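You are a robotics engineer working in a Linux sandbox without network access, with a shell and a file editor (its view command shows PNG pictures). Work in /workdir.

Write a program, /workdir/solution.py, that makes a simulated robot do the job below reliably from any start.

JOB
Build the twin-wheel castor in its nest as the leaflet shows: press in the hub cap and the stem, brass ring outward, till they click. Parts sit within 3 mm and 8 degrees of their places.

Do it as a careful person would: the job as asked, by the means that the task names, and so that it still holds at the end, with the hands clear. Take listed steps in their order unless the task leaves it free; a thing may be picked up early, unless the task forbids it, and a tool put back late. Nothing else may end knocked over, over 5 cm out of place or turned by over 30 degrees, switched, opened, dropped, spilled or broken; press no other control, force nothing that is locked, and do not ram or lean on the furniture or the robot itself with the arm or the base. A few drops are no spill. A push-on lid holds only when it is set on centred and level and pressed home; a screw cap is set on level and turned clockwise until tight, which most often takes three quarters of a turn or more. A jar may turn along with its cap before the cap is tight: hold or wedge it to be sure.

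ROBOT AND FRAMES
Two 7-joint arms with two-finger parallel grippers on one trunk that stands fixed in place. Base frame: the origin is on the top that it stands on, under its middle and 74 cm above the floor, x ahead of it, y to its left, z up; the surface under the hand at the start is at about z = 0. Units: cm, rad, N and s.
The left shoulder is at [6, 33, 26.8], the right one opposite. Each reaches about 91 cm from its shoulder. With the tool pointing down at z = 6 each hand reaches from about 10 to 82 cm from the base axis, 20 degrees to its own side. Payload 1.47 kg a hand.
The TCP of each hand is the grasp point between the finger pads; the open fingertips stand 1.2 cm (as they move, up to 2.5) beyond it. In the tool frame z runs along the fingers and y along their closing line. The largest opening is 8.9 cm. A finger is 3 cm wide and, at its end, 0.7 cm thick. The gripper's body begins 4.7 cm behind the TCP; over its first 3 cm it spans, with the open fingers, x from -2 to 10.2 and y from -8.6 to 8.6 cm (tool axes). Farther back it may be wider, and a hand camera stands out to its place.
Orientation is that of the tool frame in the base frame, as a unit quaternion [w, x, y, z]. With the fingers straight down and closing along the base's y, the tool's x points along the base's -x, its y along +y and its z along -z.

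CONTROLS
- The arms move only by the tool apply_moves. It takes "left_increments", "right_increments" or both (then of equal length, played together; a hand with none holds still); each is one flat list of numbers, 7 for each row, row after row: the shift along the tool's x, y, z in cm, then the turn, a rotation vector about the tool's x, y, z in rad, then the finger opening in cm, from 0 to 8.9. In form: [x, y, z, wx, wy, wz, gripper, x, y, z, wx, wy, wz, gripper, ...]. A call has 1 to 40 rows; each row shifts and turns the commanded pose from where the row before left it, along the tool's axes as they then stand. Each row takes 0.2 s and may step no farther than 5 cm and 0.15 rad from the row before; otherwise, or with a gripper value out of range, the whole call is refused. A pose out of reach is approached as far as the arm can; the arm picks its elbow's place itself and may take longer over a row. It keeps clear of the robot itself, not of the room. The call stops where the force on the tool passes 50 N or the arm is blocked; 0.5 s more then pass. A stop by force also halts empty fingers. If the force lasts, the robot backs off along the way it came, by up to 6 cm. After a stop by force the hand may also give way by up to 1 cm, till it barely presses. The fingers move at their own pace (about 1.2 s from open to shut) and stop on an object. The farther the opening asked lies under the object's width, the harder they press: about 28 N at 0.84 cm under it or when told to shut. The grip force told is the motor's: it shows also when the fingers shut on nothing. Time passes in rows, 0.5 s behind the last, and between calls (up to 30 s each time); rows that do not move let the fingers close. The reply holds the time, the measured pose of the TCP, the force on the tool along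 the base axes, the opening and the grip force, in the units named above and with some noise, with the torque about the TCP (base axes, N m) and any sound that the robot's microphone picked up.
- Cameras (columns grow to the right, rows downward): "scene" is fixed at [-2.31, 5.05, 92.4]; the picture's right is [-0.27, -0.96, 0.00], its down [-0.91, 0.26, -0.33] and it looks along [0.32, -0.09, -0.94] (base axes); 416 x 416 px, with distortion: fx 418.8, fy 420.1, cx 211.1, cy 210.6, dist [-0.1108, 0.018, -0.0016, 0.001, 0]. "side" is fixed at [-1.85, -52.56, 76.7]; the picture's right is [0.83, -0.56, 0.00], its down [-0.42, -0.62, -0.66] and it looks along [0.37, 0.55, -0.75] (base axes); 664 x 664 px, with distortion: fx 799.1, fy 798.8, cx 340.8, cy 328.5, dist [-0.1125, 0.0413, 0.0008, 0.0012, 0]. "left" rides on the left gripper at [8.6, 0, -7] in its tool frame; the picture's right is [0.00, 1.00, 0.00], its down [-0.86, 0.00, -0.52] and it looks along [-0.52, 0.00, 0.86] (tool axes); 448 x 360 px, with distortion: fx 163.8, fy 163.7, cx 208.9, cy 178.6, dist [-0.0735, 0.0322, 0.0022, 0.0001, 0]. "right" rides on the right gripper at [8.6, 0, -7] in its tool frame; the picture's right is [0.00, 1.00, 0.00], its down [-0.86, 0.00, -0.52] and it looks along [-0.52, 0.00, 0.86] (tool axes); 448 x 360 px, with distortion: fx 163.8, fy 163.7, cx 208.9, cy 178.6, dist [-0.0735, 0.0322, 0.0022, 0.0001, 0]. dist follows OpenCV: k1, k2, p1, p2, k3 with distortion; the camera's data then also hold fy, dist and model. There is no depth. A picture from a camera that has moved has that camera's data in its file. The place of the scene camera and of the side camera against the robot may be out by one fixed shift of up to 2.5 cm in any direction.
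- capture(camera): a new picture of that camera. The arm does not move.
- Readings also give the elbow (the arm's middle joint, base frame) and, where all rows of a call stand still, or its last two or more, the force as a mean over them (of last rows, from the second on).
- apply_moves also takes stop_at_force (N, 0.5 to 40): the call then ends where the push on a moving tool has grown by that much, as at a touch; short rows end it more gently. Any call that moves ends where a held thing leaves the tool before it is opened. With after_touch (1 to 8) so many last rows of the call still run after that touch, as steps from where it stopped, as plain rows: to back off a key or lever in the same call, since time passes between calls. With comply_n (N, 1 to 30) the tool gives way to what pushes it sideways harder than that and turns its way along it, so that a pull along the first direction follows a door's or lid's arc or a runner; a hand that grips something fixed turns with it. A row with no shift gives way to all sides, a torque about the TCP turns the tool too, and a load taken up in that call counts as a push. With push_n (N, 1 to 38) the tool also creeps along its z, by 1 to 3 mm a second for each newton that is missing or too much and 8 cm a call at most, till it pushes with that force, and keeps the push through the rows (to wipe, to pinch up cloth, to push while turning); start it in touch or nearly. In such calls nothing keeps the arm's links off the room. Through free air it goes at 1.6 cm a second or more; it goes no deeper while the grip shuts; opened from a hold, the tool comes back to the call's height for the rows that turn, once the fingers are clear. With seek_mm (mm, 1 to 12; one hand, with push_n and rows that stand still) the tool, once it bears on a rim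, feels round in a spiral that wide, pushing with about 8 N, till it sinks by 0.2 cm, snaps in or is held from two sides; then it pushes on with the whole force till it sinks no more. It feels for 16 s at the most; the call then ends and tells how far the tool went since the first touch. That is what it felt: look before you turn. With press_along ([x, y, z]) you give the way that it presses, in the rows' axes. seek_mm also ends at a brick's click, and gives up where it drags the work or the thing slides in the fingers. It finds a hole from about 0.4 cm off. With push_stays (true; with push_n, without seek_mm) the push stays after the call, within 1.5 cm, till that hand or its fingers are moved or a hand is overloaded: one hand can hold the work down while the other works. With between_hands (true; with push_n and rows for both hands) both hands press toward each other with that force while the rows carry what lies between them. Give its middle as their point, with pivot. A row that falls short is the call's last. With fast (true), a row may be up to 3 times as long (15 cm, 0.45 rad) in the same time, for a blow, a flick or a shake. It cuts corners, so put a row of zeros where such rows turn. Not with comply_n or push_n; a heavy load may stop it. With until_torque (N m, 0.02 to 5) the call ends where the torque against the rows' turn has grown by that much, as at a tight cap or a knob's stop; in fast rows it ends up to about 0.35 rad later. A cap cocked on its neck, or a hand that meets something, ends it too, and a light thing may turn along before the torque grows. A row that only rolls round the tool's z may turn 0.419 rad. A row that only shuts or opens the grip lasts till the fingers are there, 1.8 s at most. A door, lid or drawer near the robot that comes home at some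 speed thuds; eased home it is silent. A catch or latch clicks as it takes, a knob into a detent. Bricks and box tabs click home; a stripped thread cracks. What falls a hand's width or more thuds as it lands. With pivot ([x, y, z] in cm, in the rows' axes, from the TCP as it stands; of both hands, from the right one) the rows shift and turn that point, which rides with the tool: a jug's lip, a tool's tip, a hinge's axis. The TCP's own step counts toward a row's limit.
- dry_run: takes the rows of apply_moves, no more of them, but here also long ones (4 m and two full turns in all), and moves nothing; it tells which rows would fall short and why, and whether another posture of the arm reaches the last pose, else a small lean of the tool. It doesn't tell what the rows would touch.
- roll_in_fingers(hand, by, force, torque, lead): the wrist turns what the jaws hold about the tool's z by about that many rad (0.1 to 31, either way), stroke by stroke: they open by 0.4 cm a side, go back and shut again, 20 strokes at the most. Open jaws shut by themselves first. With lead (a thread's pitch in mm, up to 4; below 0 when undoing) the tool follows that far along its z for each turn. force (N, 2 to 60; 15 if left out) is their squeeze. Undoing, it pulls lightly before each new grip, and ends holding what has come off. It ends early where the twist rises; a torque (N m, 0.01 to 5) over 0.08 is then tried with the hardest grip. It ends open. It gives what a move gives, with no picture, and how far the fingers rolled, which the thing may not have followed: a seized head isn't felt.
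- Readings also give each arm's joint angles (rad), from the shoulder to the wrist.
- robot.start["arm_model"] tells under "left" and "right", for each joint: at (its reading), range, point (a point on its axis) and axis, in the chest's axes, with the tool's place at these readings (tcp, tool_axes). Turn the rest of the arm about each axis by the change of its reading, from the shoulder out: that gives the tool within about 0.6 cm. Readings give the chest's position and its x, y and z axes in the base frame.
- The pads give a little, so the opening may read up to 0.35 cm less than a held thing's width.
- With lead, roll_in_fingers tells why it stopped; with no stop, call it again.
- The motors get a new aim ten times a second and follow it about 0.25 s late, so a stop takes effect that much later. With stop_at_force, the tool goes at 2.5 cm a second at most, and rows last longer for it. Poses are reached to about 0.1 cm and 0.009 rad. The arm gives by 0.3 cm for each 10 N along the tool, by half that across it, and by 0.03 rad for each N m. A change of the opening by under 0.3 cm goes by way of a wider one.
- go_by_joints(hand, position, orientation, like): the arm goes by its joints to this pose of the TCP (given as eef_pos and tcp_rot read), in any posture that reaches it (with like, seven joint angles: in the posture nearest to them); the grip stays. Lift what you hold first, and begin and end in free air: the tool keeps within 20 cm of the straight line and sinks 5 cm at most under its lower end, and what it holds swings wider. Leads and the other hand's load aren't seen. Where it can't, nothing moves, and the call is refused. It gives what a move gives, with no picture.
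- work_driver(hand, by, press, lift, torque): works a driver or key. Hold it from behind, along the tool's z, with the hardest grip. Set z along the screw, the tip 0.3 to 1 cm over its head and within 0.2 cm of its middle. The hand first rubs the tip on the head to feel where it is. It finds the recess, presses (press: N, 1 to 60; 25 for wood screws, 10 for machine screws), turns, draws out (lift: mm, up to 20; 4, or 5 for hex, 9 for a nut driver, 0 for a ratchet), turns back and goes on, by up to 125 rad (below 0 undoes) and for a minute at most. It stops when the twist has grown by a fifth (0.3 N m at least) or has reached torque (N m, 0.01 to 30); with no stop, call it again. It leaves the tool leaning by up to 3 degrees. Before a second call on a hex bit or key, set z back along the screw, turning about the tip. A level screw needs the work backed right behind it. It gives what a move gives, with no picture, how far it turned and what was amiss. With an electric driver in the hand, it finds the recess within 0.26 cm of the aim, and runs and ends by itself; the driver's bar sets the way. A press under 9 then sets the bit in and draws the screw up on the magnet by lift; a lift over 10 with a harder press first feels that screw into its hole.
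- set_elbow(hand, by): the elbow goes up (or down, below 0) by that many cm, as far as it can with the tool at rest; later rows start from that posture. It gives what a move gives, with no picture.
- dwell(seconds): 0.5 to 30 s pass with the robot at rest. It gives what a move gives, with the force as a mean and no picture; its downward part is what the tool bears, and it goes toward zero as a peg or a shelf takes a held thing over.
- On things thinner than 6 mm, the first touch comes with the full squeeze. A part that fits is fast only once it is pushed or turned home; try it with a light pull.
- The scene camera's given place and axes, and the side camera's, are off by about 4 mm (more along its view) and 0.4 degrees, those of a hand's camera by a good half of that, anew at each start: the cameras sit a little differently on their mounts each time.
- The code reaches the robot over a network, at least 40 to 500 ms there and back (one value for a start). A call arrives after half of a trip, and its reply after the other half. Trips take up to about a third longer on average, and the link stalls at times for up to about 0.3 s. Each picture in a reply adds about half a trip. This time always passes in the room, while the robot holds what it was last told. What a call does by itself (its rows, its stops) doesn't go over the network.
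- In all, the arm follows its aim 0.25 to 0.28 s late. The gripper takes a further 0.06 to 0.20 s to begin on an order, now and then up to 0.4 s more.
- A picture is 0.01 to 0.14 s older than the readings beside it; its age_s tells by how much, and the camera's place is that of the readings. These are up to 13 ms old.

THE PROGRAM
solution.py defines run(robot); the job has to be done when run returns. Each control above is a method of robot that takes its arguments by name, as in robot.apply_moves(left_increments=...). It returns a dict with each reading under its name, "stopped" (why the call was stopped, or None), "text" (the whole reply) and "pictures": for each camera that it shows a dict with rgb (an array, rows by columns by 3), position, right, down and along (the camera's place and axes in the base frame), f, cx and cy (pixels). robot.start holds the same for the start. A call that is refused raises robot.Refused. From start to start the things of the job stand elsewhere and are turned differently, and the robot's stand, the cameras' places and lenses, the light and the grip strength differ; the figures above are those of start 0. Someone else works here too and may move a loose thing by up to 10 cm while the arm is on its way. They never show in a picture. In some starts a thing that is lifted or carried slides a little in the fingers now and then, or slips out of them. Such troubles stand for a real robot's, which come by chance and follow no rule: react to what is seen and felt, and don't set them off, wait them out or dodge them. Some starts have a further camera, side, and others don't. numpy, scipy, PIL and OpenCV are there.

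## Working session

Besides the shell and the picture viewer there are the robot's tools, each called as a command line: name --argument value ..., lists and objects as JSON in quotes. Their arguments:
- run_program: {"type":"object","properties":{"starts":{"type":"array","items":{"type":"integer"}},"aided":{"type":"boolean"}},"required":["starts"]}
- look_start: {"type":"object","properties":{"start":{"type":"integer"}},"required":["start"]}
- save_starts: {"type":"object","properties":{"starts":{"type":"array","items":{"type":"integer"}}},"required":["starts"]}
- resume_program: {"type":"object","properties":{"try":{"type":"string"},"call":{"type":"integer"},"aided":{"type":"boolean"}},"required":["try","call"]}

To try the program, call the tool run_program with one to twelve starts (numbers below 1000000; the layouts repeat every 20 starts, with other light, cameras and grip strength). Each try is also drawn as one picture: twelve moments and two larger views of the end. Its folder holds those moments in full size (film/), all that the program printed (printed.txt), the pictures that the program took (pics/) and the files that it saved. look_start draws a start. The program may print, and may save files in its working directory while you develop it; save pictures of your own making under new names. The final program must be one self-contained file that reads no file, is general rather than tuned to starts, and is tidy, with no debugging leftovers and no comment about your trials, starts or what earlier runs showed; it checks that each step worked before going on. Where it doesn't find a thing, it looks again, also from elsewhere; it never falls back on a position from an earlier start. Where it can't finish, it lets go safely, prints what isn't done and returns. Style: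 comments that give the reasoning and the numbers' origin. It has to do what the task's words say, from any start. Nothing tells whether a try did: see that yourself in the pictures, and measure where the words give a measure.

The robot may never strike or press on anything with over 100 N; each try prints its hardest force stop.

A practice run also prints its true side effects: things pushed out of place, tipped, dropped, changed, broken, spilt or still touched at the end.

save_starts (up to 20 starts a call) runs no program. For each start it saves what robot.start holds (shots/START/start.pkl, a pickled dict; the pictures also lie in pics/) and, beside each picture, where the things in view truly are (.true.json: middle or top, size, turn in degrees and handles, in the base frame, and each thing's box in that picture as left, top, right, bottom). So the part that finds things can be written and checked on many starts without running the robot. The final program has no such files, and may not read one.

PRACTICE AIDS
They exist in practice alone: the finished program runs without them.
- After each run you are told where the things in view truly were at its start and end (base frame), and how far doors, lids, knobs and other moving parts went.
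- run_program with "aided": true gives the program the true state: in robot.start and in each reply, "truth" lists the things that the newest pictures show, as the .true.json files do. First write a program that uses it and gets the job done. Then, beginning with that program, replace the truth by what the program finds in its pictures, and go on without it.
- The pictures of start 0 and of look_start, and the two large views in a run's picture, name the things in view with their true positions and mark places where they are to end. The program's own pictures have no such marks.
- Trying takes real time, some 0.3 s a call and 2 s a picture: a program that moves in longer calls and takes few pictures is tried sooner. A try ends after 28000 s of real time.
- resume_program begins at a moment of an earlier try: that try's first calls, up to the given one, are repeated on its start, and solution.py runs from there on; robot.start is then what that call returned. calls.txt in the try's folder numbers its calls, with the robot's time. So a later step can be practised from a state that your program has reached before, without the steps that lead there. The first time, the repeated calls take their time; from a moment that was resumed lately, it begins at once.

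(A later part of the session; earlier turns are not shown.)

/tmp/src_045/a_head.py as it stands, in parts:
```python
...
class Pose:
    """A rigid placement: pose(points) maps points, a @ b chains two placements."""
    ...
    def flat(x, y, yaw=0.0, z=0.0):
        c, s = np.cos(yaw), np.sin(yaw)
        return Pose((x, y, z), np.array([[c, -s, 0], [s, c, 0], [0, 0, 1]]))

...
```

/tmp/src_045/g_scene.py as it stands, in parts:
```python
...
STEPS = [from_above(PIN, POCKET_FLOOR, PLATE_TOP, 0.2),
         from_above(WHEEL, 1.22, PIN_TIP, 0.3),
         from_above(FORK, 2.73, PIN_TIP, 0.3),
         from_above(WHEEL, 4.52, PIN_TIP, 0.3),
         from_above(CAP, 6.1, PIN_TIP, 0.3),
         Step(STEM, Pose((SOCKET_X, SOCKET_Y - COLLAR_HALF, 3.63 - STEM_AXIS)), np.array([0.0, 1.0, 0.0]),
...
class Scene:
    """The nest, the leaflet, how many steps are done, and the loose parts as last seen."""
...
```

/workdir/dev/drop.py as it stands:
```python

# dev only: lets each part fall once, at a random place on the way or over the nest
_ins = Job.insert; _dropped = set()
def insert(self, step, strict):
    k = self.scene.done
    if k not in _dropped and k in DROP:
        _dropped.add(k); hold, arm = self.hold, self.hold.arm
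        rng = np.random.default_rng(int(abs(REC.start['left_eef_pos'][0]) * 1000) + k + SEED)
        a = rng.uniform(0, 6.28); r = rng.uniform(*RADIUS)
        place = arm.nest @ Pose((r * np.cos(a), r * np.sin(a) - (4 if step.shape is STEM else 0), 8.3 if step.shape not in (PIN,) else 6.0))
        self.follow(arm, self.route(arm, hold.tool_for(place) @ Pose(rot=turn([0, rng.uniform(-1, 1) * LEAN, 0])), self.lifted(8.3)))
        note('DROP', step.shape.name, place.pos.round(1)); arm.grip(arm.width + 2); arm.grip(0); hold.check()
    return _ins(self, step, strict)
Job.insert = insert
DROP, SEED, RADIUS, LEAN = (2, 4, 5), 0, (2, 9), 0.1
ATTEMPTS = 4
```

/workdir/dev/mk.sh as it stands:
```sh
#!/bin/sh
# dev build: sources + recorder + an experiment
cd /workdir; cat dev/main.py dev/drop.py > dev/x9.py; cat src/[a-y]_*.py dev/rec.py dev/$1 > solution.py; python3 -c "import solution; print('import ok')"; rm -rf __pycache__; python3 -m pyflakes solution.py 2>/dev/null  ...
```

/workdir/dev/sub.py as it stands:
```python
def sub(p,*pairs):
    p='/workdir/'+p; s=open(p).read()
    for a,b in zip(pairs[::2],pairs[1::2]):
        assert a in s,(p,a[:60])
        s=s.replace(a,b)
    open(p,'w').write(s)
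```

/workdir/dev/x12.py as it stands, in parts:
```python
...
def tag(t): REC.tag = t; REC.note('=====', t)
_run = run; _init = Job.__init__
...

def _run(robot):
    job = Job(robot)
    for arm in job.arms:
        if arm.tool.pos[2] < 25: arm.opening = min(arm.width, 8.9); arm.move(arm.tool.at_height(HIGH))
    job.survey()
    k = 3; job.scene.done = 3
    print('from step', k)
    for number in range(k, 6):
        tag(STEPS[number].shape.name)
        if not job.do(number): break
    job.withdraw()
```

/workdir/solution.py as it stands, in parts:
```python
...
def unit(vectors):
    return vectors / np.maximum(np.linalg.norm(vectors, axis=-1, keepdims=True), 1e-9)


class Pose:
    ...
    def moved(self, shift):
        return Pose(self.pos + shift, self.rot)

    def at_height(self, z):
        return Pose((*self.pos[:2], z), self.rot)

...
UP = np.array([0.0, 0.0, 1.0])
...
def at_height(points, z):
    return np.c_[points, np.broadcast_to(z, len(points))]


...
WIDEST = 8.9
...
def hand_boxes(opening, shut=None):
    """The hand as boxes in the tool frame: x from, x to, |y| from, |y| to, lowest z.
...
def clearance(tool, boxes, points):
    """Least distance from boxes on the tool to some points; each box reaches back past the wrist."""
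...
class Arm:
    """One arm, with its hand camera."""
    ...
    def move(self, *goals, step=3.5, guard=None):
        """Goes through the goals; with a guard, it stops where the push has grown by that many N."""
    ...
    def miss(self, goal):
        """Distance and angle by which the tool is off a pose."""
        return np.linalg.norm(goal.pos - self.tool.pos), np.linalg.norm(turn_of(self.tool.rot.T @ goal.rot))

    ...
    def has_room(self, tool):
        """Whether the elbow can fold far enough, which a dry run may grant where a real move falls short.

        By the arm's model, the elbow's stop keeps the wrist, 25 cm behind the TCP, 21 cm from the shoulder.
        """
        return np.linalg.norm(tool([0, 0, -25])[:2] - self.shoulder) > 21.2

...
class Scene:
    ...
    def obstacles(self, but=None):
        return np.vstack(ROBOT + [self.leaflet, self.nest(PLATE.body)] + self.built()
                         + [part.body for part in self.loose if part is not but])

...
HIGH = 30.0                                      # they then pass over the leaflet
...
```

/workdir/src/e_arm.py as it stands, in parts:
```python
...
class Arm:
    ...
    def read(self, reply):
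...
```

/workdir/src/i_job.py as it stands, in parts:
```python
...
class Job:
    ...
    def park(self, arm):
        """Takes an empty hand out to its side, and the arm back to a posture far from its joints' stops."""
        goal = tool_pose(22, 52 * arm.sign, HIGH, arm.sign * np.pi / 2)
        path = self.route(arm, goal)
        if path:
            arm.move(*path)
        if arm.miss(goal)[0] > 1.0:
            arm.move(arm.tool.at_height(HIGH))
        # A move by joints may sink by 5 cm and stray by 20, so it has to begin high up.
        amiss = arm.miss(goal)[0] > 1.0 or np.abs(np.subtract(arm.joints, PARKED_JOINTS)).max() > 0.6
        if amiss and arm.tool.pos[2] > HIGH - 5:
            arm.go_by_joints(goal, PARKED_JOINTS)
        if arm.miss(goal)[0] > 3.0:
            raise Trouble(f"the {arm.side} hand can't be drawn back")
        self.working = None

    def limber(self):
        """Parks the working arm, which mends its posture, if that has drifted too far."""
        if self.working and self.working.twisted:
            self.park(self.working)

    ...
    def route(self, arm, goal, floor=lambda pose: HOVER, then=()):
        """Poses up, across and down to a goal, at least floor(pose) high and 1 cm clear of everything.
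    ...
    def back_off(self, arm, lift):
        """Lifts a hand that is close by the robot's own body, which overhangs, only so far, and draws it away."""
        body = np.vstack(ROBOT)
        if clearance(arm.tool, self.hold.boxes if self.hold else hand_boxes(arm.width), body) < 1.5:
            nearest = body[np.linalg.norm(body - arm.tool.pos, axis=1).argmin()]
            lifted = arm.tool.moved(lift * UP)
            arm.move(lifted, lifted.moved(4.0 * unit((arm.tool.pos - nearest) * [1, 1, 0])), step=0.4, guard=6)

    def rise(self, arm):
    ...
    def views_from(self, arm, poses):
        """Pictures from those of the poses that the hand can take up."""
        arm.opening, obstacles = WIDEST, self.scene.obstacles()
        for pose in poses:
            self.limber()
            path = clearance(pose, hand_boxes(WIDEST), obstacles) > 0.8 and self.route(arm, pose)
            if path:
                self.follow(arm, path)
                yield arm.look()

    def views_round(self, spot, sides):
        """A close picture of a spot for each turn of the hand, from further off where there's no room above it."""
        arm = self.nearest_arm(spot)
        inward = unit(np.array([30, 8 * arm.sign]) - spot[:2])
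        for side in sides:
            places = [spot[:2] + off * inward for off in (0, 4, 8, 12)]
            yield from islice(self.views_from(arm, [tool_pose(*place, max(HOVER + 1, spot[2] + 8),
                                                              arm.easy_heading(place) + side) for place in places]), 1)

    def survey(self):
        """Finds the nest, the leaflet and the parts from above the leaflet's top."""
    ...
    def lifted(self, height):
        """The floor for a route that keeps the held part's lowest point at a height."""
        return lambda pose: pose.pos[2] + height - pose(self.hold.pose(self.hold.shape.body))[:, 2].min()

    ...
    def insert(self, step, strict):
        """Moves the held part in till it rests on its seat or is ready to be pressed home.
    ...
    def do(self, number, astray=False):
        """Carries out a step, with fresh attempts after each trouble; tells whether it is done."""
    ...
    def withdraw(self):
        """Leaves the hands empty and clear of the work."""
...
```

```bash
cd /workdir; cat > dev/x13.py <<'P'

def run(robot):
    arm = Arm(robot, "left"); arm.opening = min(arm.width, 8.9)
    def show(t): print(t, arm.tool.pos, round(arm.tool.yaw,2), round(arm.tool.lean,2), arm.joints, [l[:260] for l in arm.text.split("\n") if not l.startswith(("left_","right_","chest","time"))])
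    def dry(goal):
        rows = arm.rows([goal], 4.0, 3.0)
        print("  dry", robot.dry_run(left_increments=[float(n) for r in rows for n in r])["text"][:500].replace("\n", " | "))
    show("at")
    out = np.r_[unit(arm.tool.pos[:2] - arm.shoulder), 0]
    dry(arm.tool.at_height(HIGH)); dry(arm.tool.moved(8 * out)); dry(arm.tool.moved(8 * out + 8 * UP))
    arm.move(arm.tool.at_height(HIGH)); show("up")
    arm.move(arm.tool.moved(8 * out)); show("out")
    dry(arm.tool.at_height(HIGH))
    arm.move(arm.tool.at_height(HIGH)); show("up")
P
cat src/[a-y]_*.py dev/x13.py | grep -v "note(\|tag(\|true_" > solution.py; python3 -c "import solution"; rm -rf __pycache__
```

```text
(no output)
```

resume_program --try "051_start227" --call 124

```text
start 227: the program ran to its end; ended at 203 s after 7 calls; force stops 0; side effects: none; picture: runs/052_start227/film.png
truly, at the start (base frame, cm): axle pin middle [18.6, 10.9, 3.0], turned 27.0 degrees; tyred wheel middle [23.6, 17.8, 0.8], turned 47.0 degrees; tyred wheel middle [22.2, -14.4, 0.8], turned 36.0 degrees; castor fork middle [19.2, 31.0, 0.9], turned 111.0 degrees; hub cap middle [11.6, 11.9, 0.6], turned -65.0 degrees; castor stem middle [27.6, -2.2, 0.7], turned 1.0 degrees; leaflet middle [50.0, -3.0, 13.3], turned -72.0 degrees
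truly, at the end (base frame, cm): axle pin middle [28.0, 6.9, 3.7], turned -3.0 degrees; tyred wheel middle [28.0, 6.9, 2.0], turned 2.0 degrees; tyred wheel middle [22.2, -14.4, 0.8], turned 36.0 degrees; castor fork middle [19.2, 31.0, 0.9], turned 111.0 degrees; hub cap middle [11.6, 11.9, 0.6], turned -65.0 degrees; castor stem middle [27.6, -2.2, 0.7], turned 1.0 degrees; leaflet middle [50.0, -3.0, 13.3], turned -72.0 degrees
at [20.71 28.02 11.94] -1.98 0.01 [0.817, -1.457, -0.607, 3.149, -0.613, 1.454, 1.986] ['taken']
  dry left hand would fall short: row 2 (row 2: the arm would meet the robot's body; short by 2.4 cm and 0.0 rad; another posture of the arm reaches the last pose)
  dry every row is in reach
  dry every row is in reach
up [20.75 27.87 17.01] -1.97 0.0 [1.464, -1.813, -0.724, 2.944, -0.773, 1.96, 2.489] ["left hand out of reach, approached as far as the arm can: row 2 (row 2: the arm would meet the robot's body; short by 1.0 cm and 0.0 rad)", "left joints allow a turn about the tool's z of: [4.014, -1.047]"]
out [28.4  25.34 17.03] -1.98 0.0 [1.597, -1.55, -0.937, 2.759, -0.965, 1.777, 2.45] ["left joints allow a turn about the tool's z of: [5.76, -2.443]"]
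  dry every row is in reach
up [28.44 25.41 30.06] -1.98 0.0 [1.724, -1.367, -0.646, 2.429, -0.682, 1.937, 2.457] ["left joints allow a turn about the tool's z of: [4.712, -2.269]"]
```

```bash
cd /workdir; python3 - <<'P'
import sys; sys.path.insert(0,'dev')
from sub import sub
sub('src/i_job.py',
'''        path = self.route(arm, goal)
        if path:
            arm.move(*path)
        if arm.miss(goal)[0] > 1.0:
''','''        path = self.route(arm, goal)
        if not path:
            self.unfold(arm)
            path = self.route(arm, goal)
        if path:
            arm.move(*path)
        if arm.miss(goal)[0] > 1.0:
''',
'''    def limber(self):
''','''    def unfold(self, arm):
        """Draws a hand away from its shoulder, close to which the robot's body keeps it from rising or turning."""
        spoke = arm.tool.pos[:2] - arm.shoulder
        goal = arm.tool.moved(np.r_[max(26 - np.linalg.norm(spoke), 0) * unit(spoke), 0])
        if clearance(goal, hand_boxes(arm.width), self.scene.obstacles()) > 0.8:
            arm.move(goal, step=0.4, guard=6)

    def limber(self):
''',
'''            lifted = arm.tool.moved(lift * UP)
            arm.move(lifted, lifted.moved(4.0 * unit((arm.tool.pos - nearest) * [1, 1, 0])), step=0.4, guard=6)
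''','''            for shift in (lift * UP, 4.0 * unit((arm.tool.pos - nearest) * [1, 1, 0])):
                arm.move(arm.tool.moved(shift), step=0.4, guard=6)
''',
'''            path = clearance(pose, hand_boxes(WIDEST), obstacles) > 0.8 and self.route(arm, pose)
''','''            path = arm.has_room(pose) and clearance(pose, hand_boxes(WIDEST), obstacles) > 1.0 and self.route(arm, pose)
''',
'''        inward = unit(np.array([30, 8 * arm.sign]) - spot[:2])
        for side in sides:
            places = [spot[:2] + off * inward for off in (0, 4, 8, 12)]
''','''        # There is more room towards the table's middle, and away from the shoulder.
        ways = unit(np.array([(30, 8 * arm.sign) - spot[:2], spot[:2] - arm.shoulder]))
        places = [spot[:2]] + [spot[:2] + off * way for off in (3, 6, 9, 12, 15) for way in ways]
        for side in sides:
''')
P
dev/final.sh; grep -n "def views_from" -A26 solution.py
```

```text
used once: ['__add__', '__call__', '__matmul__']
undefined: set()
long: [] lines 1846
1439:    def views_from(self, arm, poses):
1440-        """Pictures from those of the poses that the hand can take up."""
1441-        arm.opening, obstacles = WIDEST, self.scene.obstacles()
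1442-        for pose in poses:
1443-            self.limber()
1444-            path = arm.has_room(pose) and clearance(pose, hand_boxes(WIDEST), obstacles) > 1.0 and self.route(arm, pose)
1445-            if path:
1446-                self.follow(arm, path)
1447-                yield arm.look()
1448-
1449-    def views_round(self, spot, sides):
1450-        """A close picture of a spot for each turn of the hand, from further off where there's no room above it."""
1451-        arm = self.nearest_arm(spot)
1452-        # There is more room towards the table's middle, and away from the shoulder.
1453-        ways = unit(np.array([(30, 8 * arm.sign) - spot[:2], spot[:2] - arm.shoulder]))
1454-        places = [spot[:2]] + [spot[:2] + off * way for off in (3, 6, 9, 12, 15) for way in ways]
1455-        for side in sides:
1456-            yield from islice(self.views_from(arm, [tool_pose(*place, max(HOVER + 1, spot[2] + 8),
1457-                                                              arm.easy_heading(place) + side) for place in places]), 1)
1458-
1459-    def survey(self):
1460-        """Finds the nest, the leaflet and the parts from above the leaflet's top."""
1461-        # Side by side, the two wide-angle cameras see all the table; the later poses are for second looks.
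1462-        for x, y, yaw in ((27, 19, 0.0), (20, 12, 0.0), (30, 24, 0.5), (30, 14, 1.2)):
1463-            for arm in self.arms[::-1]:
1464-                arm.opening, goal = 2.0, tool_pose(x, 2 + y * arm.sign, HIGH - 1, yaw * arm.sign)
1465-                arm.move(*[pose.at_height(max(HIGH, pose.pos[2])) for pose in arm.across(goal)], goal)
```

```bash
cd /workdir; python3 - <<'P'
s=open('dev/x12.py').read()
i=s.index("def _run(robot):\n    job = Job")
open('dev/x14.py','w').write(s[:i]+'''def _run(robot):
    job = Job(robot)
    job.scene = Scene(Pose.flat(28, 7), Pose.flat(41, -6, 0.31)); job.scene.done = 2
    arm = job.working = job.arms[0]; arm.opening = 8.9
    job.park(arm); print("parked", arm.tool.pos, arm.joints)
    job.survey()
    for number in range(2, 6):
        tag(STEPS[number].shape.name)
        if not job.do(number): break
    job.withdraw()
''')
P
dev/mk.sh x14.py
```

```text
import ok
```

resume_program --try "051_start227" --call 124

```text
start 227: the program ran to its end; ended at 724 s after 309 calls; force stops 0; side effects: none; picture: runs/053_start227/film.png
truly, at the start (base frame, cm): axle pin middle [18.6, 10.9, 3.0], turned 27.0 degrees; tyred wheel middle [23.6, 17.8, 0.8], turned 47.0 degrees; tyred wheel middle [22.2, -14.4, 0.8], turned 36.0 degrees; castor fork middle [19.2, 31.0, 0.9], turned 111.0 degrees; hub cap middle [11.6, 11.9, 0.6], turned -65.0 degrees; castor stem middle [27.6, -2.2, 0.7], turned 1.0 degrees; leaflet middle [50.0, -3.0, 13.3], turned -72.0 degrees
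truly, at the end (base frame, cm): axle pin middle [28.0, 7.1, 3.7], turned -4.0 degrees; tyred wheel middle [28.0, 7.0, 2.0], turned 2.0 degrees; tyred wheel middle [28.0, 7.1, 5.3], turned 53.0 degrees; castor fork middle [28.5, 5.9, 3.6], turned 100.0 degrees; hub cap middle [28.0, 7.1, 6.7], turned -81.0 degrees; castor stem middle [29.8, 2.4, 3.6], turned 1.0 degrees
parked [22.04 52.02 29.94] [-0.021, -0.997, -0.524, 2.466, -0.431, 1.6, -1.909]
Step 3: room had to be made to take the fork.
Step 3: the fork slipped out of the fingers.
```

```bash
cd /workdir; sed -i 's/    k = 3; job.scene.done = 3/    job.scene.done = 2; k = 3 if job.seated(STEPS[2]) else 2/' dev/x12.py; dev/mk.sh x12.py
```

```text
import ok
```

resume_program --try "037_start47" --call 190

```text
start 47: the program ran to its end; ended at 697 s after 263 calls; force stops 0; side effects: none; picture: runs/054_start47/film.png
truly, at the start (base frame, cm): axle pin middle [18.6, 10.9, 3.0], turned 27.0 degrees; tyred wheel middle [23.6, 17.8, 0.8], turned 47.0 degrees; tyred wheel middle [22.2, -14.4, 0.8], turned 36.0 degrees; castor fork middle [19.2, 31.0, 0.9], turned 111.0 degrees; hub cap middle [11.6, 11.9, 0.6], turned -65.0 degrees; castor stem middle [27.6, -2.2, 0.7], turned 1.0 degrees; leaflet middle [50.0, -3.0, 13.3], turned -72.0 degrees
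truly, at the end (base frame, cm): axle pin middle [28.0, 7.1, 3.7], turned -17.0 degrees; tyred wheel middle [28.0, 7.0, 2.0], turned 3.0 degrees; tyred wheel middle [28.0, 7.1, 5.3], turned 79.0 degrees; castor fork middle [28.4, 5.9, 3.6], turned 90.0 degrees; hub cap middle [28.0, 7.1, 6.7], turned -95.0 degrees; castor stem middle [29.7, 2.4, 3.6], turned 0.0 degrees
from step 2
Step 3: room had to be made to take the fork.
```

resume_program --try "027_start19" --call 221

```text
start 19: the program ran to its end; ended at 711 s after 241 calls; force stops 0; side effects: none; picture: runs/055_start19/film.png
truly, at the start (base frame, cm): axle pin middle [16.9, 29.6, 3.0], turned 43.0 degrees; tyred wheel middle [20.5, 6.7, 0.8], turned 31.0 degrees; tyred wheel middle [11.3, 0.2, 0.8], turned -128.0 degrees; castor fork middle [28.6, 21.9, 0.9], turned 158.0 degrees; hub cap middle [13.1, 17.9, 0.6], turned -132.0 degrees; castor stem middle [27.9, -3.2, 0.7], turned -14.0 degrees; leaflet middle [47.2, 2.5, 13.3], turned -95.0 degrees
truly, at the end (base frame, cm): axle pin middle [27.9, 7.1, 3.7], turned -9.0 degrees; tyred wheel middle [27.9, 7.1, 2.0], turned -61.0 degrees; tyred wheel middle [27.9, 7.1, 5.3], turned -167.0 degrees; castor fork middle [28.4, 5.9, 3.6], turned 105.0 degrees; hub cap middle [27.9, 7.1, 6.7], turned 164.0 degrees; castor stem middle [29.7, 2.4, 3.6], turned 0.0 degrees
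from step 3
```

```bash
cd /workdir; dev/final.sh; md5sum solution.py; cp solution.py /tmp/final_056.py; rm -rf /tmp/src_056; cp -r src /tmp/src_056
```

```text
used once: ['__call__', '__add__', '__matmul__']
undefined: set()
long: [] lines 1846
5adcc97b7ce2fce27758321a54b1e9fc  solution.py
```

run_program --starts '[307,327,347,313,333,353,302,322,319,339,315,312]' --aided false

```text
start 307: the program ran to its end; ended at 432 s after 285 calls; force stops 0; side effects: none; picture: runs/056_start307/film.png
truly, at the start (base frame, cm): axle pin middle [18.6, 10.9, 3.0], turned 27.0 degrees; tyred wheel middle [23.6, 17.8, 0.8], turned 47.0 degrees; tyred wheel middle [22.2, -14.4, 0.8], turned 36.0 degrees; castor fork middle [19.2, 31.0, 0.9], turned 111.0 degrees; hub cap middle [11.6, 11.9, 0.6], turned -65.0 degrees; castor stem middle [27.6, -2.2, 0.7], turned 1.0 degrees; leaflet middle [50.0, -3.0, 13.3], turned -72.0 degrees
truly, at the end (base frame, cm): axle pin middle [28.0, 7.1, 3.7], turned 30.0 degrees; tyred wheel middle [28.0, 7.1, 2.0], turned 32.0 degrees; tyred wheel middle [28.0, 7.1, 5.3], turned 79.0 degrees; castor fork middle [28.5, 5.9, 3.6], turned 99.0 degrees; hub cap middle [28.0, 7.1, 6.7], turned -94.0 degrees; castor stem middle [29.8, 2.4, 3.6], turned 1.0 degrees
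Step 3: room had to be made to take the fork.
The castor is built.

start 327: the program ran to its end; ended at 510 s after 317 calls; force stops 0; side effects: none; picture: runs/056_start327/film.png
truly, at the start (base frame, cm): axle pin middle [18.6, 10.9, 3.0], turned 27.0 degrees; tyred wheel middle [23.6, 17.8, 0.8], turned 47.0 degrees; tyred wheel middle [22.2, -14.4, 0.8], turned 36.0 degrees; castor fork middle [19.2, 31.0, 0.9], turned 111.0 degrees; hub cap middle [11.6, 11.9, 0.6], turned -65.0 degrees; castor stem middle [27.6, -2.2, 0.7], turned 1.0 degrees; leaflet middle [50.0, -3.0, 13.3], turned -72.0 degrees
truly, at the end (base frame, cm): axle pin middle [27.9, 7.1, 3.7], turned 10.0 degrees; tyred wheel middle [27.9, 7.1, 2.0], turned 15.0 degrees; tyred wheel middle [27.9, 7.1, 5.3], turned 78.0 degrees; castor fork middle [28.4, 5.9, 3.6], turned 96.0 degrees; hub cap middle [27.9, 7.1, 6.7], turned -68.0 degrees; castor stem middle [29.7, 2.4, 3.6], turned 0.0 degrees
Step 3: room had to be made to take the fork.
The castor is built.

start 347: the program ran to its end; ended at 610 s after 350 calls; force stops 0; side effects: none; picture: runs/056_start347/film.png
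truly, at the start (base frame, cm): axle pin middle [18.6, 10.9, 3.0], turned 27.0 degrees; tyred wheel middle [23.6, 17.8, 0.8], turned 47.0 degrees; tyred wheel middle [22.2, -14.4, 0.8], turned 36.0 degrees; castor fork middle [19.2, 31.0, 0.9], turned 111.0 degrees; hub cap middle [11.6, 11.9, 0.6], turned -65.0 degrees; castor stem middle [27.6, -2.2, 0.7], turned 1.0 degrees; leaflet middle [50.0, -3.0, 13.3], turned -72.0 degrees
truly, at the end (base frame, cm): axle pin middle [27.9, 7.1, 3.7], turned 10.0 degrees; tyred wheel middle [27.9, 7.1, 2.0], turned 16.0 degrees; tyred wheel middle [27.9, 7.1, 5.3], turned 98.0 degrees; castor fork middle [28.4, 5.9, 3.6], turned 98.0 degrees; hub cap middle [27.9, 7.1, 6.7], turned -67.0 degrees; castor stem middle [29.7, 2.4, 3.6], turned 0.0 degrees
Step 3: room had to be made to take the fork.
Step 3: the fingers shut at 2.18 cm, not on the fork.
Step 3: room had to be made to take the fork.
The castor is built.

start 313: the program ran to its end; ended at 603 s after 338 calls; force stops 0; side effects: none; picture: runs/056_start313/film.png
truly, at the start (base frame, cm): axle pin middle [26.1, 6.4, 3.0], turned -156.0 degrees; tyred wheel middle [31.6, 26.1, 0.8], turned 91.0 degrees; tyred wheel middle [12.8, 2.8, 0.8], turned 22.0 degrees; castor fork middle [18.8, 41.3, 0.9], turned 152.0 degrees; hub cap middle [37.2, -14.1, 0.6], turned -68.0 degrees; castor stem middle [36.0, -3.4, 0.7], turned -42.0 degrees; leaflet middle [54.3, 23.4, 13.3], turned -75.0 degrees
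truly, at the end (base frame, cm): axle pin middle [28.0, 17.1, 3.7], turned 159.0 degrees; tyred wheel middle [28.0, 17.0, 2.0], turned 90.0 degrees; tyred wheel middle [28.0, 17.1, 5.3], turned -52.0 degrees; castor fork middle [28.5, 15.8, 3.6], turned 96.0 degrees; hub cap middle [28.0, 17.1, 6.7], turned -9.0 degrees; castor stem middle [29.7, 12.4, 3.6], turned -1.0 degrees
Step 2: the fingers met something beside the wheel.
Step 3: room had to be made to take the fork.
Step 4: room had to be made to take the wheel.
The castor is built.

start 333: the program ran to its end; ended at 671 s after 408 calls; force stops 0; side effects: none; picture: runs/056_start333/film.png
truly, at the start (base frame, cm): axle pin middle [26.1, 6.4, 3.0], turned -156.0 degrees; tyred wheel middle [31.6, 26.1, 0.8], turned 91.0 degrees; tyred wheel middle [12.8, 2.8, 0.8], turned 22.0 degrees; castor fork middle [18.8, 41.4, 0.9], turned 152.0 degrees; hub cap middle [37.2, -14.0, 0.6], turned -68.0 degrees; castor stem middle [36.0, -3.4, 0.7], turned -42.0 degrees; leaflet middle [54.3, 23.4, 13.3], turned -75.0 degrees
truly, at the end (base frame, cm): axle pin middle [27.9, 17.1, 3.7], turned 169.0 degrees; tyred wheel middle [27.9, 17.1, 5.3], turned 89.0 degrees; tyred wheel middle [27.9, 17.1, 2.0], turned 57.0 degrees; castor fork middle [28.4, 15.9, 3.6], turned 100.0 degrees; hub cap middle [27.9, 17.1, 6.7], turned -13.0 degrees; castor stem middle [29.7, 12.4, 3.6], turned 0.0 degrees
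Step 3: room had to be made to take the fork.
Step 5: the hub cap has slid in the fingers.
The castor is built.

start 353: the program ran to its end; ended at 513 s after 319 calls; force stops 0; side effects: none; picture: runs/056_start353/film.png
truly, at the start (base frame, cm): axle pin middle [26.1, 6.4, 3.0], turned -156.0 degrees; tyred wheel middle [31.6, 26.1, 0.8], turned 91.0 degrees; tyred wheel middle [12.8, 2.8, 0.8], turned 22.0 degrees; castor fork middle [18.8, 41.3, 0.9], turned 152.0 degrees; hub cap middle [37.2, -14.1, 0.6], turned -68.0 degrees; castor stem middle [36.0, -3.4, 0.7], turned -42.0 degrees; leaflet middle [54.3, 23.4, 13.3], turned -75.0 degrees
truly, at the end (base frame, cm): axle pin middle [28.0, 17.1, 3.7], turned 156.0 degrees; tyred wheel middle [28.0, 17.0, 5.3], turned 89.0 degrees; tyred wheel middle [28.0, 17.0, 2.0], turned 63.0 degrees; castor fork middle [28.4, 15.9, 3.6], turned 97.0 degrees; hub cap middle [28.0, 17.1, 6.7], turned -10.0 degrees; castor stem middle [29.7, 12.4, 3.6], turned 0.0 degrees
Step 3: room had to be made to take the fork.
The castor is built.

start 302: the program ran to its end; ended at 649 s after 336 calls; force stops 0; side effects: none; picture: runs/056_start302/film.png
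truly, at the start (base frame, cm): axle pin middle [16.7, 4.3, 3.0], turned 138.0 degrees; tyred wheel middle [33.8, 18.2, 0.8], turned 133.0 degrees; tyred wheel middle [10.5, -9.8, 0.8], turned -178.0 degrees; castor fork middle [17.0, 17.7, 0.9], turned 117.0 degrees; hub cap middle [21.6, -13.7, 0.6], turned 59.0 degrees; castor stem middle [10.0, -18.5, 0.7], turned -33.0 degrees; leaflet middle [49.8, -8.5, 13.3], turned -87.0 degrees
truly, at the end (base frame, cm): axle pin middle [22.9, -2.9, 3.7], turned 124.0 degrees; tyred wheel middle [22.9, -3.0, 5.3], turned 39.0 degrees; tyred wheel middle [22.9, -2.9, 2.0], turned -161.0 degrees; castor fork middle [23.4, -4.1, 3.6], turned 100.0 degrees; hub cap middle [22.9, -2.9, 6.7], turned 74.0 degrees; castor stem middle [24.7, -7.6, 3.6], turned 0.0 degrees; armrest sleeve middle [36.4, 87.5, 8.1], turned -87.0 degrees
Step 6: room had to be made to take the stem.
The castor is built.

start 322: the program ran to its end; ended at 464 s after 287 calls; force stops 0; side effects: none; picture: runs/056_start322/film.png
truly, at the start (base frame, cm): axle pin middle [16.7, 4.3, 3.0], turned 138.0 degrees; tyred wheel middle [33.8, 18.2, 0.8], turned 133.0 degrees; tyred wheel middle [10.5, -9.8, 0.8], turned -178.0 degrees; castor fork middle [17.0, 17.7, 0.9], turned 117.0 degrees; hub cap middle [21.6, -13.7, 0.6], turned 59.0 degrees; castor stem middle [10.0, -18.5, 0.7], turned -33.0 degrees; leaflet middle [49.8, -8.5, 13.3], turned -87.0 degrees
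truly, at the end (base frame, cm): axle pin middle [23.0, -2.9, 3.7], turned 123.0 degrees; tyred wheel middle [23.0, -2.9, 2.0], turned 100.0 degrees; tyred wheel middle [22.9, -2.9, 5.3], turned -169.0 degrees; castor fork middle [23.4, -4.1, 3.6], turned 98.0 degrees; hub cap middle [23.0, -2.9, 6.7], turned 73.0 degrees; castor stem middle [24.7, -7.6, 3.6], turned 0.0 degrees; armrest sleeve middle [36.4, 87.5, 8.1], turned -87.0 degrees
Step 6: room had to be made to take the stem.
The castor is built.

start 319: the program ran to its end; ended at 874 s after 503 calls; force stops 0; side effects: none; picture: runs/056_start319/film.png
truly, at the start (base frame, cm): axle pin middle [16.9, 29.6, 3.0], turned 43.0 degrees; tyred wheel middle [20.5, 6.7, 0.8], turned 31.0 degrees; tyred wheel middle [11.3, 0.2, 0.8], turned -128.0 degrees; castor fork middle [28.6, 21.9, 0.9], turned 158.0 degrees; hub cap middle [13.1, 17.9, 0.6], turned -132.0 degrees; castor stem middle [27.9, -3.2, 0.7], turned -14.0 degrees; leaflet middle [47.2, 2.6, 13.3], turned -95.0 degrees
truly, at the end (base frame, cm): axle pin middle [28.0, 7.1, 3.7], turned -13.0 degrees; tyred wheel middle [28.0, 7.1, 5.3], turned -58.0 degrees; tyred wheel middle [28.0, 7.1, 2.0], turned 143.0 degrees; castor fork middle [28.5, 5.9, 3.6], turned 95.0 degrees; hub cap middle [28.0, 7.1, 6.7], turned 33.0 degrees; castor stem middle [29.7, 2.4, 3.6], turned -1.0 degrees
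Step 3: the fork slipped out of the fingers.
Step 5: the hub cap slipped out of the fingers.
The castor is built.

start 339: the program ran to its end; ended at 847 s after 502 calls; force stops 0; side effects: none; picture: runs/056_start339/film.png
truly, at the start (base frame, cm): axle pin middle [16.9, 29.6, 3.0], turned 43.0 degrees; tyred wheel middle [20.5, 6.7, 0.8], turned 31.0 degrees; tyred wheel middle [11.3, 0.2, 0.8], turned -128.0 degrees; castor fork middle [28.6, 21.9, 0.9], turned 158.0 degrees; hub cap middle [13.1, 17.9, 0.6], turned -132.0 degrees; castor stem middle [27.9, -3.2, 0.7], turned -14.0 degrees; leaflet middle [47.2, 2.5, 13.3], turned -95.0 degrees
truly, at the end (base frame, cm): axle pin middle [28.0, 7.1, 3.7], turned -47.0 degrees; tyred wheel middle [28.0, 7.1, 2.0], turned -59.0 degrees; tyred wheel middle [28.0, 7.1, 5.3], turned 143.0 degrees; castor fork middle [28.4, 5.9, 3.6], turned 96.0 degrees; hub cap middle [28.0, 7.1, 6.7], turned -178.0 degrees; castor stem middle [29.7, 2.4, 3.6], turned 0.0 degrees
Step 1: the axle pin slipped out of the fingers.
Step 1: the axle pin slipped out of the fingers.
The castor is built.

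start 315: the program ran to its end; ended at 344 s after 245 calls; force stops 0; side effects: none; picture: runs/056_start315/film.png
truly, at the start (base frame, cm): axle pin middle [10.2, 11.9, 3.0], turned -68.0 degrees; tyred wheel middle [25.3, 5.5, 0.8], turned -90.0 degrees; tyred wheel middle [15.5, -8.3, 0.8], turned 99.0 degrees; castor fork middle [24.3, 17.5, 0.9], turned 151.0 degrees; hub cap middle [22.7, -6.6, 0.6], turned -80.0 degrees; castor stem middle [29.3, -7.5, 0.7], turned -34.0 degrees; leaflet middle [53.8, -9.2, 13.3], turned -77.0 degrees
truly, at the end (base frame, cm): axle pin middle [33.0, 2.1, 3.7], turned -81.0 degrees; tyred wheel middle [33.0, 2.1, 2.0], turned -179.0 degrees; tyred wheel middle [33.0, 2.0, 5.3], turned 115.0 degrees; castor fork middle [33.4, 0.9, 3.6], turned 97.0 degrees; hub cap middle [33.0, 2.1, 6.7], turned -34.0 degrees; castor stem middle [34.7, -2.6, 3.6], turned 0.0 degrees
The castor is built.

start 312: the program ran to its end; ended at 512 s after 326 calls; force stops 0; side effects: none; picture: runs/056_start312/film.png
truly, at the start (base frame, cm): axle pin middle [28.3, 32.0, 3.0], turned 145.0 degrees; tyred wheel middle [46.9, 29.0, 0.8], turned 166.0 degrees; tyred wheel middle [22.5, -27.8, 0.8], turned 156.0 degrees; castor fork middle [35.3, 26.6, 0.9], turned 105.0 degrees; hub cap middle [26.3, -13.6, 0.6], turned -29.0 degrees; castor stem middle [27.1, -5.1, 0.7], turned 12.0 degrees; leaflet middle [49.8, -4.9, 13.3], turned -98.0 degrees
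truly, at the end (base frame, cm): axle pin middle [32.9, 2.1, 3.7], turned 78.0 degrees; tyred wheel middle [32.9, 2.1, 5.3], turned 170.0 degrees; tyred wheel middle [32.9, 2.1, 2.0], turned 146.0 degrees; castor fork middle [33.4, 0.9, 3.6], turned 98.0 degrees; hub cap middle [32.9, 2.1, 6.7], turned 46.0 degrees; castor stem middle [34.7, -2.6, 3.6], turned 0.0 degrees
Step 2: the fingers shut at 0.0 cm, not on the wheel.
Step 6: room had to be made to take the stem.
The castor is built.
```

run_program --starts '[400,401,403,404,405,406,408,409,410,411,414,416]' --aided false

```text
start 400: the program ran to its end; ended at 400 s after 260 calls; force stops 0; side effects: none; picture: runs/057_start400/film.png
truly, at the start (base frame, cm): axle pin middle [21.0, 5.0, 3.0], turned -33.0 degrees; tyred wheel middle [34.5, 5.7, 0.8], turned 59.0 degrees; tyred wheel middle [35.1, -17.9, 0.8], turned 167.0 degrees; castor fork middle [32.5, 16.7, 0.9], turned 112.0 degrees; hub cap middle [30.0, -29.6, 0.6], turned 143.0 degrees; castor stem middle [28.6, -24.0, 0.7], turned 3.0 degrees; leaflet middle [60.0, 1.9, 13.3], turned -85.0 degrees
truly, at the end (base frame, cm): axle pin middle [33.0, -2.9, 3.7], turned -61.0 degrees; tyred wheel middle [33.0, -2.9, 2.0], turned 58.0 degrees; tyred wheel middle [33.0, -2.9, 5.3], turned -147.0 degrees; castor fork middle [33.5, -4.1, 3.6], turned 97.0 degrees; hub cap middle [33.0, -2.9, 6.7], turned 158.0 degrees; castor stem middle [34.8, -7.6, 3.6], turned 0.0 degrees
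The castor is built.

start 401: the program ran to its end; ended at 439 s after 268 calls; force stops 0; side effects: none; picture: runs/057_start401/film.png
truly, at the start (base frame, cm): axle pin middle [18.2, 15.8, 3.0], turned 61.0 degrees; tyred wheel middle [42.4, 27.2, 0.8], turned 153.0 degrees; tyred wheel middle [24.2, -8.8, 0.8], turned -25.0 degrees; castor fork middle [33.0, 38.6, 0.9], turned 87.0 degrees; hub cap middle [31.5, 20.7, 0.6], turned -150.0 degrees; castor stem middle [33.9, -6.4, 0.7], turned -12.0 degrees; leaflet middle [58.7, 13.0, 13.3], turned -92.0 degrees
truly, at the end (base frame, cm): axle pin middle [33.0, 12.1, 3.7], turned 46.0 degrees; tyred wheel middle [33.0, 12.0, 2.0], turned 108.0 degrees; tyred wheel middle [33.0, 12.0, 5.3], turned 20.0 degrees; castor fork middle [33.5, 10.9, 3.6], turned 98.0 degrees; hub cap middle [33.0, 12.0, 6.7], turned -150.0 degrees; castor stem middle [34.8, 7.4, 3.6], turned 1.0 degrees
The castor is built.

start 403: the program ran to its end; ended at 434 s after 289 calls; force stops 0; side effects: none; picture: runs/057_start403/film.png
truly, at the start (base frame, cm): axle pin middle [20.7, 18.6, 3.0], turned 61.0 degrees; tyred wheel middle [41.0, 4.7, 0.8], turned 147.0 degrees; tyred wheel middle [21.5, 6.8, 0.8], turned -139.0 degrees; castor fork middle [38.7, 22.2, 0.9], turned 74.0 degrees; hub cap middle [38.9, -16.0, 0.6], turned 51.0 degrees; castor stem middle [37.4, -6.3, 0.7], turned -43.0 degrees; leaflet middle [56.3, 11.9, 13.3], turned -91.0 degrees
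truly, at the end (base frame, cm): axle pin middle [33.0, 2.1, 3.7], turned 33.0 degrees; tyred wheel middle [33.0, 2.1, 2.0], turned 56.0 degrees; tyred wheel middle [33.0, 2.1, 5.3], turned -151.0 degrees; castor fork middle [33.4, 0.9, 3.6], turned 96.0 degrees; hub cap middle [33.0, 2.1, 6.7], turned 111.0 degrees; castor stem middle [34.7, -2.6, 3.6], turned 0.0 degrees
Step 6: room had to be made to take the stem.
The castor is built.

start 404: the program ran to its end; ended at 430 s after 302 calls; force stops 0; side effects: none; picture: runs/057_start404/film.png
truly, at the start (base frame, cm): axle pin middle [21.1, -4.3, 3.0], turned 140.0 degrees; tyred wheel middle [19.8, 11.4, 0.8], turned -20.0 degrees; tyred wheel middle [38.6, 11.8, 0.8], turned 124.0 degrees; castor fork middle [31.9, 27.9, 0.9], turned 109.0 degrees; hub cap middle [22.1, -24.2, 0.6], turned -29.0 degrees; castor stem middle [26.9, -17.0, 0.7], turned 22.0 degrees; leaflet middle [55.0, -1.4, 13.3], turned -85.0 degrees
truly, at the end (base frame, cm): axle pin middle [33.0, 2.1, 3.7], turned 170.0 degrees; tyred wheel middle [33.0, 2.1, 2.0], turned -52.0 degrees; tyred wheel middle [33.0, 2.1, 5.3], turned 169.0 degrees; castor fork middle [33.5, 0.9, 3.6], turned 98.0 degrees; hub cap middle [33.0, 2.1, 6.7], turned -47.0 degrees; castor stem middle [34.8, -2.6, 3.6], turned 1.0 degrees
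Step 6: the fingers shut at 1.6 cm, not on the stem.
The castor is built.

start 405: the program ran to its end; ended at 399 s after 261 calls; force stops 0; side effects: none; picture: runs/057_start405/film.png
truly, at the start (base frame, cm): axle pin middle [41.7, 11.9, 3.0], turned -123.0 degrees; tyred wheel middle [20.4, 18.6, 0.8], turned -86.0 degrees; tyred wheel middle [32.6, -33.6, 0.8], turned -11.0 degrees; castor fork middle [34.4, 21.0, 0.9], turned 96.0 degrees; hub cap middle [42.4, -12.9, 0.6], turned 178.0 degrees; castor stem middle [23.3, -18.0, 0.7], turned -20.0 degrees; leaflet middle [55.6, 8.0, 13.3], turned -90.0 degrees
truly, at the end (base frame, cm): axle pin middle [32.9, -2.9, 3.7], turned -169.0 degrees; tyred wheel middle [32.9, -2.9, 5.3], turned -117.0 degrees; tyred wheel middle [32.9, -2.9, 2.0], turned 51.0 degrees; castor fork middle [33.4, -4.1, 3.6], turned 97.0 degrees; hub cap middle [32.9, -2.9, 6.7], turned 101.0 degrees; castor stem middle [34.7, -7.5, 3.6], turned 1.0 degrees
The castor is built.

start 406: the program ran to its end; ended at 718 s after 380 calls; force stops 0; side effects: none; picture: runs/057_start406/film.png
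truly, at the start (base frame, cm): axle pin middle [19.3, 11.6, 3.0], turned -122.0 degrees; tyred wheel middle [25.8, 15.5, 0.8], turned -2.0 degrees; tyred wheel middle [23.3, -4.6, 0.8], turned -89.0 degrees; castor fork middle [24.6, 30.6, 0.9], turned 110.0 degrees; hub cap middle [36.5, 3.8, 0.6], turned -60.0 degrees; castor stem middle [35.5, -4.5, 0.7], turned 24.0 degrees; leaflet middle [58.0, 7.6, 13.3], turned -78.0 degrees
truly, at the end (base frame, cm): axle pin middle [33.0, 12.1, 3.7], turned -139.0 degrees; tyred wheel middle [33.0, 12.0, 2.0], turned -94.0 degrees; tyred wheel middle [32.9, 12.1, 5.3], turned -56.0 degrees; castor fork middle [33.5, 10.9, 3.6], turned 99.0 degrees; hub cap middle [33.0, 12.1, 6.7], turned -62.0 degrees; castor stem middle [34.8, 7.4, 3.6], turned 1.0 degrees
Step 3: the fork slipped out of the fingers.
The castor is built.

start 408: the program ran to its end; ended at 463 s after 290 calls; force stops 0; side effects: none; picture: runs/057_start408/film.png
truly, at the start (base frame, cm): axle pin middle [36.2, 10.8, 3.0], turned -118.0 degrees; tyred wheel middle [26.1, -7.6, 0.8], turned 25.0 degrees; tyred wheel middle [26.7, -17.8, 0.8], turned -83.0 degrees; castor fork middle [36.6, 21.6, 0.9], turned 135.0 degrees; hub cap middle [18.8, 0.0, 0.6], turned 49.0 degrees; castor stem middle [33.9, -9.9, 0.7], turned -2.0 degrees; leaflet middle [56.8, -4.5, 13.3], turned -88.0 degrees
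truly, at the end (base frame, cm): axle pin middle [33.0, 2.1, 3.7], turned -179.0 degrees; tyred wheel middle [32.9, 2.0, 2.0], turned 69.0 degrees; tyred wheel middle [32.9, 2.0, 5.3], turned -23.0 degrees; castor fork middle [33.4, 0.9, 3.6], turned 96.0 degrees; hub cap middle [33.0, 2.1, 6.7], turned 107.0 degrees; castor stem middle [34.7, -2.6, 3.6], turned 0.0 degrees
Step 5: the fingers shut at 0.0 cm, not on the hub cap.
The castor is built.

start 409: the program ran to its end; ended at 859 s after 500 calls; force stops 0; side effects: none; picture: runs/057_start409/film.png
truly, at the start (base frame, cm): axle pin middle [23.7, 5.3, 3.0], turned -81.0 degrees; tyred wheel middle [19.0, 19.9, 0.8], turned 21.0 degrees; tyred wheel middle [25.2, -3.0, 0.8], turned -131.0 degrees; castor fork middle [28.5, 22.3, 0.9], turned 135.0 degrees; hub cap middle [35.4, -26.3, 0.6], turned 81.0 degrees; castor stem middle [25.8, -15.3, 0.7], turned -32.0 degrees; leaflet middle [53.6, -2.4, 13.3], turned -74.0 degrees
truly, at the end (base frame, cm): axle pin middle [33.0, 2.1, 3.7], turned -125.0 degrees; tyred wheel middle [33.0, 2.1, 5.3], turned -57.0 degrees; tyred wheel middle [33.0, 2.1, 2.0], turned -66.0 degrees; castor fork middle [33.5, 0.9, 3.6], turned 97.0 degrees; hub cap middle [33.0, 2.1, 6.7], turned 155.0 degrees; castor stem middle [34.7, -2.6, 3.6], turned -1.0 degrees
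Step 3: the fork slipped out of the fingers.
Step 4: the wheel slipped out of the fingers.
The castor is built.

start 410: the program ran to its end; ended at 370 s after 251 calls; force stops 0; side effects: none; picture: runs/057_start410/film.png
truly, at the start (base frame, cm): axle pin middle [40.7, 9.2, 3.0], turned 161.0 degrees; tyred wheel middle [42.8, -4.3, 0.8], turned -80.0 degrees; tyred wheel middle [15.8, -7.3, 0.8], turned -128.0 degrees; castor fork middle [29.5, 15.2, 0.9], turned 156.0 degrees; hub cap middle [41.7, -14.0, 0.6], turned 4.0 degrees; castor stem middle [32.8, -23.8, 0.7], turned -9.0 degrees; leaflet middle [59.7, -5.7, 13.3], turned -91.0 degrees
truly, at the end (base frame, cm): axle pin middle [33.0, -7.9, 3.7], turned 101.0 degrees; tyred wheel middle [33.0, -7.9, 5.3], turned -18.0 degrees; tyred wheel middle [33.0, -7.9, 2.0], turned -112.0 degrees; castor fork middle [33.5, -9.1, 3.6], turned 98.0 degrees; hub cap middle [33.0, -7.9, 6.7], turned 94.0 degrees; castor stem middle [34.8, -12.6, 3.6], turned 0.0 degrees; armrest sleeve middle [46.4, 82.5, 8.1], turned -87.0 degrees; swivel disc middle [34.9, 82.8, 0.4], turned -87.0 degrees
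The castor is built.

start 411: the program ran to its end; ended at 592 s after 420 calls; force stops 0; side effects: none; picture: runs/057_start411/film.png
truly, at the start (base frame, cm): axle pin middle [36.3, 22.2, 3.0], turned -164.0 degrees; tyred wheel middle [13.9, 7.7, 0.8], turned -115.0 degrees; tyred wheel middle [21.4, -29.6, 0.8], turned -90.0 degrees; castor fork middle [28.6, 12.4, 0.9], turned 79.0 degrees; hub cap middle [19.1, -10.3, 0.6], turned -63.0 degrees; castor stem middle [31.7, -7.4, 0.7], turned -38.0 degrees; leaflet middle [51.5, 8.7, 13.3], turned -91.0 degrees
truly, at the end (base frame, cm): axle pin middle [27.9, 2.1, 3.7], turned 139.0 degrees; tyred wheel middle [27.9, 2.0, 2.0], turned 112.0 degrees; tyred wheel middle [27.9, 2.1, 5.3], turned -57.0 degrees; castor fork middle [28.4, 0.9, 3.6], turned 104.0 degrees; hub cap middle [27.9, 2.1, 6.7], turned -33.0 degrees; castor stem middle [29.7, -2.6, 3.6], turned 0.0 degrees
Step 2: the fingers met something beside the wheel.
Step 4: the wheel has slid in the fingers.
The castor is built.

start 414: the program ran to its end; ended at 509 s after 294 calls; force stops 0; side effects: none; picture: runs/057_start414/film.png
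truly, at the start (base frame, cm): axle pin middle [13.7, 16.1, 3.0], turned 168.0 degrees; tyred wheel middle [27.2, 15.7, 0.8], turned 176.0 degrees; tyred wheel middle [26.6, -2.8, 0.8], turned -102.0 degrees; castor fork middle [35.8, 30.5, 0.9], turned 133.0 degrees; hub cap middle [25.8, 7.2, 0.6], turned 1.0 degrees; castor stem middle [40.2, 2.9, 0.7], turned -25.0 degrees; leaflet middle [54.3, 12.7, 13.3], turned -87.0 degrees
truly, at the end (base frame, cm): axle pin middle [33.0, 7.1, 3.7], turned -166.0 degrees; tyred wheel middle [33.0, 7.1, 2.0], turned 146.0 degrees; tyred wheel middle [33.0, 7.1, 5.3], turned -73.0 degrees; castor fork middle [33.5, 5.9, 3.6], turned 97.0 degrees; hub cap middle [33.0, 7.1, 6.7], turned -92.0 degrees; castor stem middle [34.8, 2.4, 3.6], turned 1.0 degrees
Step 6: room had to be made to take the stem.
The castor is built.

start 416: the program ran to its end; ended at 503 s after 342 calls; force stops 0; side effects: none; picture: runs/057_start416/film.png
truly, at the start (base frame, cm): axle pin middle [41.7, 0.0, 3.0], turned -67.0 degrees; tyred wheel middle [32.0, 10.6, 0.8], turned 178.0 degrees; tyred wheel middle [38.6, -23.2, 0.8], turned 61.0 degrees; castor fork middle [37.1, 24.4, 0.9], turned 90.0 degrees; hub cap middle [23.7, -8.2, 0.6], turned 151.0 degrees; castor stem middle [35.1, -15.6, 0.7], turned 17.0 degrees; leaflet middle [60.6, 2.7, 13.3], turned -78.0 degrees
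truly, at the end (base frame, cm): axle pin middle [33.0, 2.1, 3.7], turned -112.0 degrees; tyred wheel middle [33.0, 2.0, 2.0], turned 177.0 degrees; tyred wheel middle [33.0, 2.0, 5.3], turned 137.0 degrees; castor fork middle [33.4, 0.9, 3.6], turned 98.0 degrees; hub cap middle [33.0, 2.0, 6.7], turned -166.0 degrees; castor stem middle [34.8, -2.6, 3.6], turned 0.0 degrees
Step 3: the fork has slid in the fingers.
The castor is built.
```

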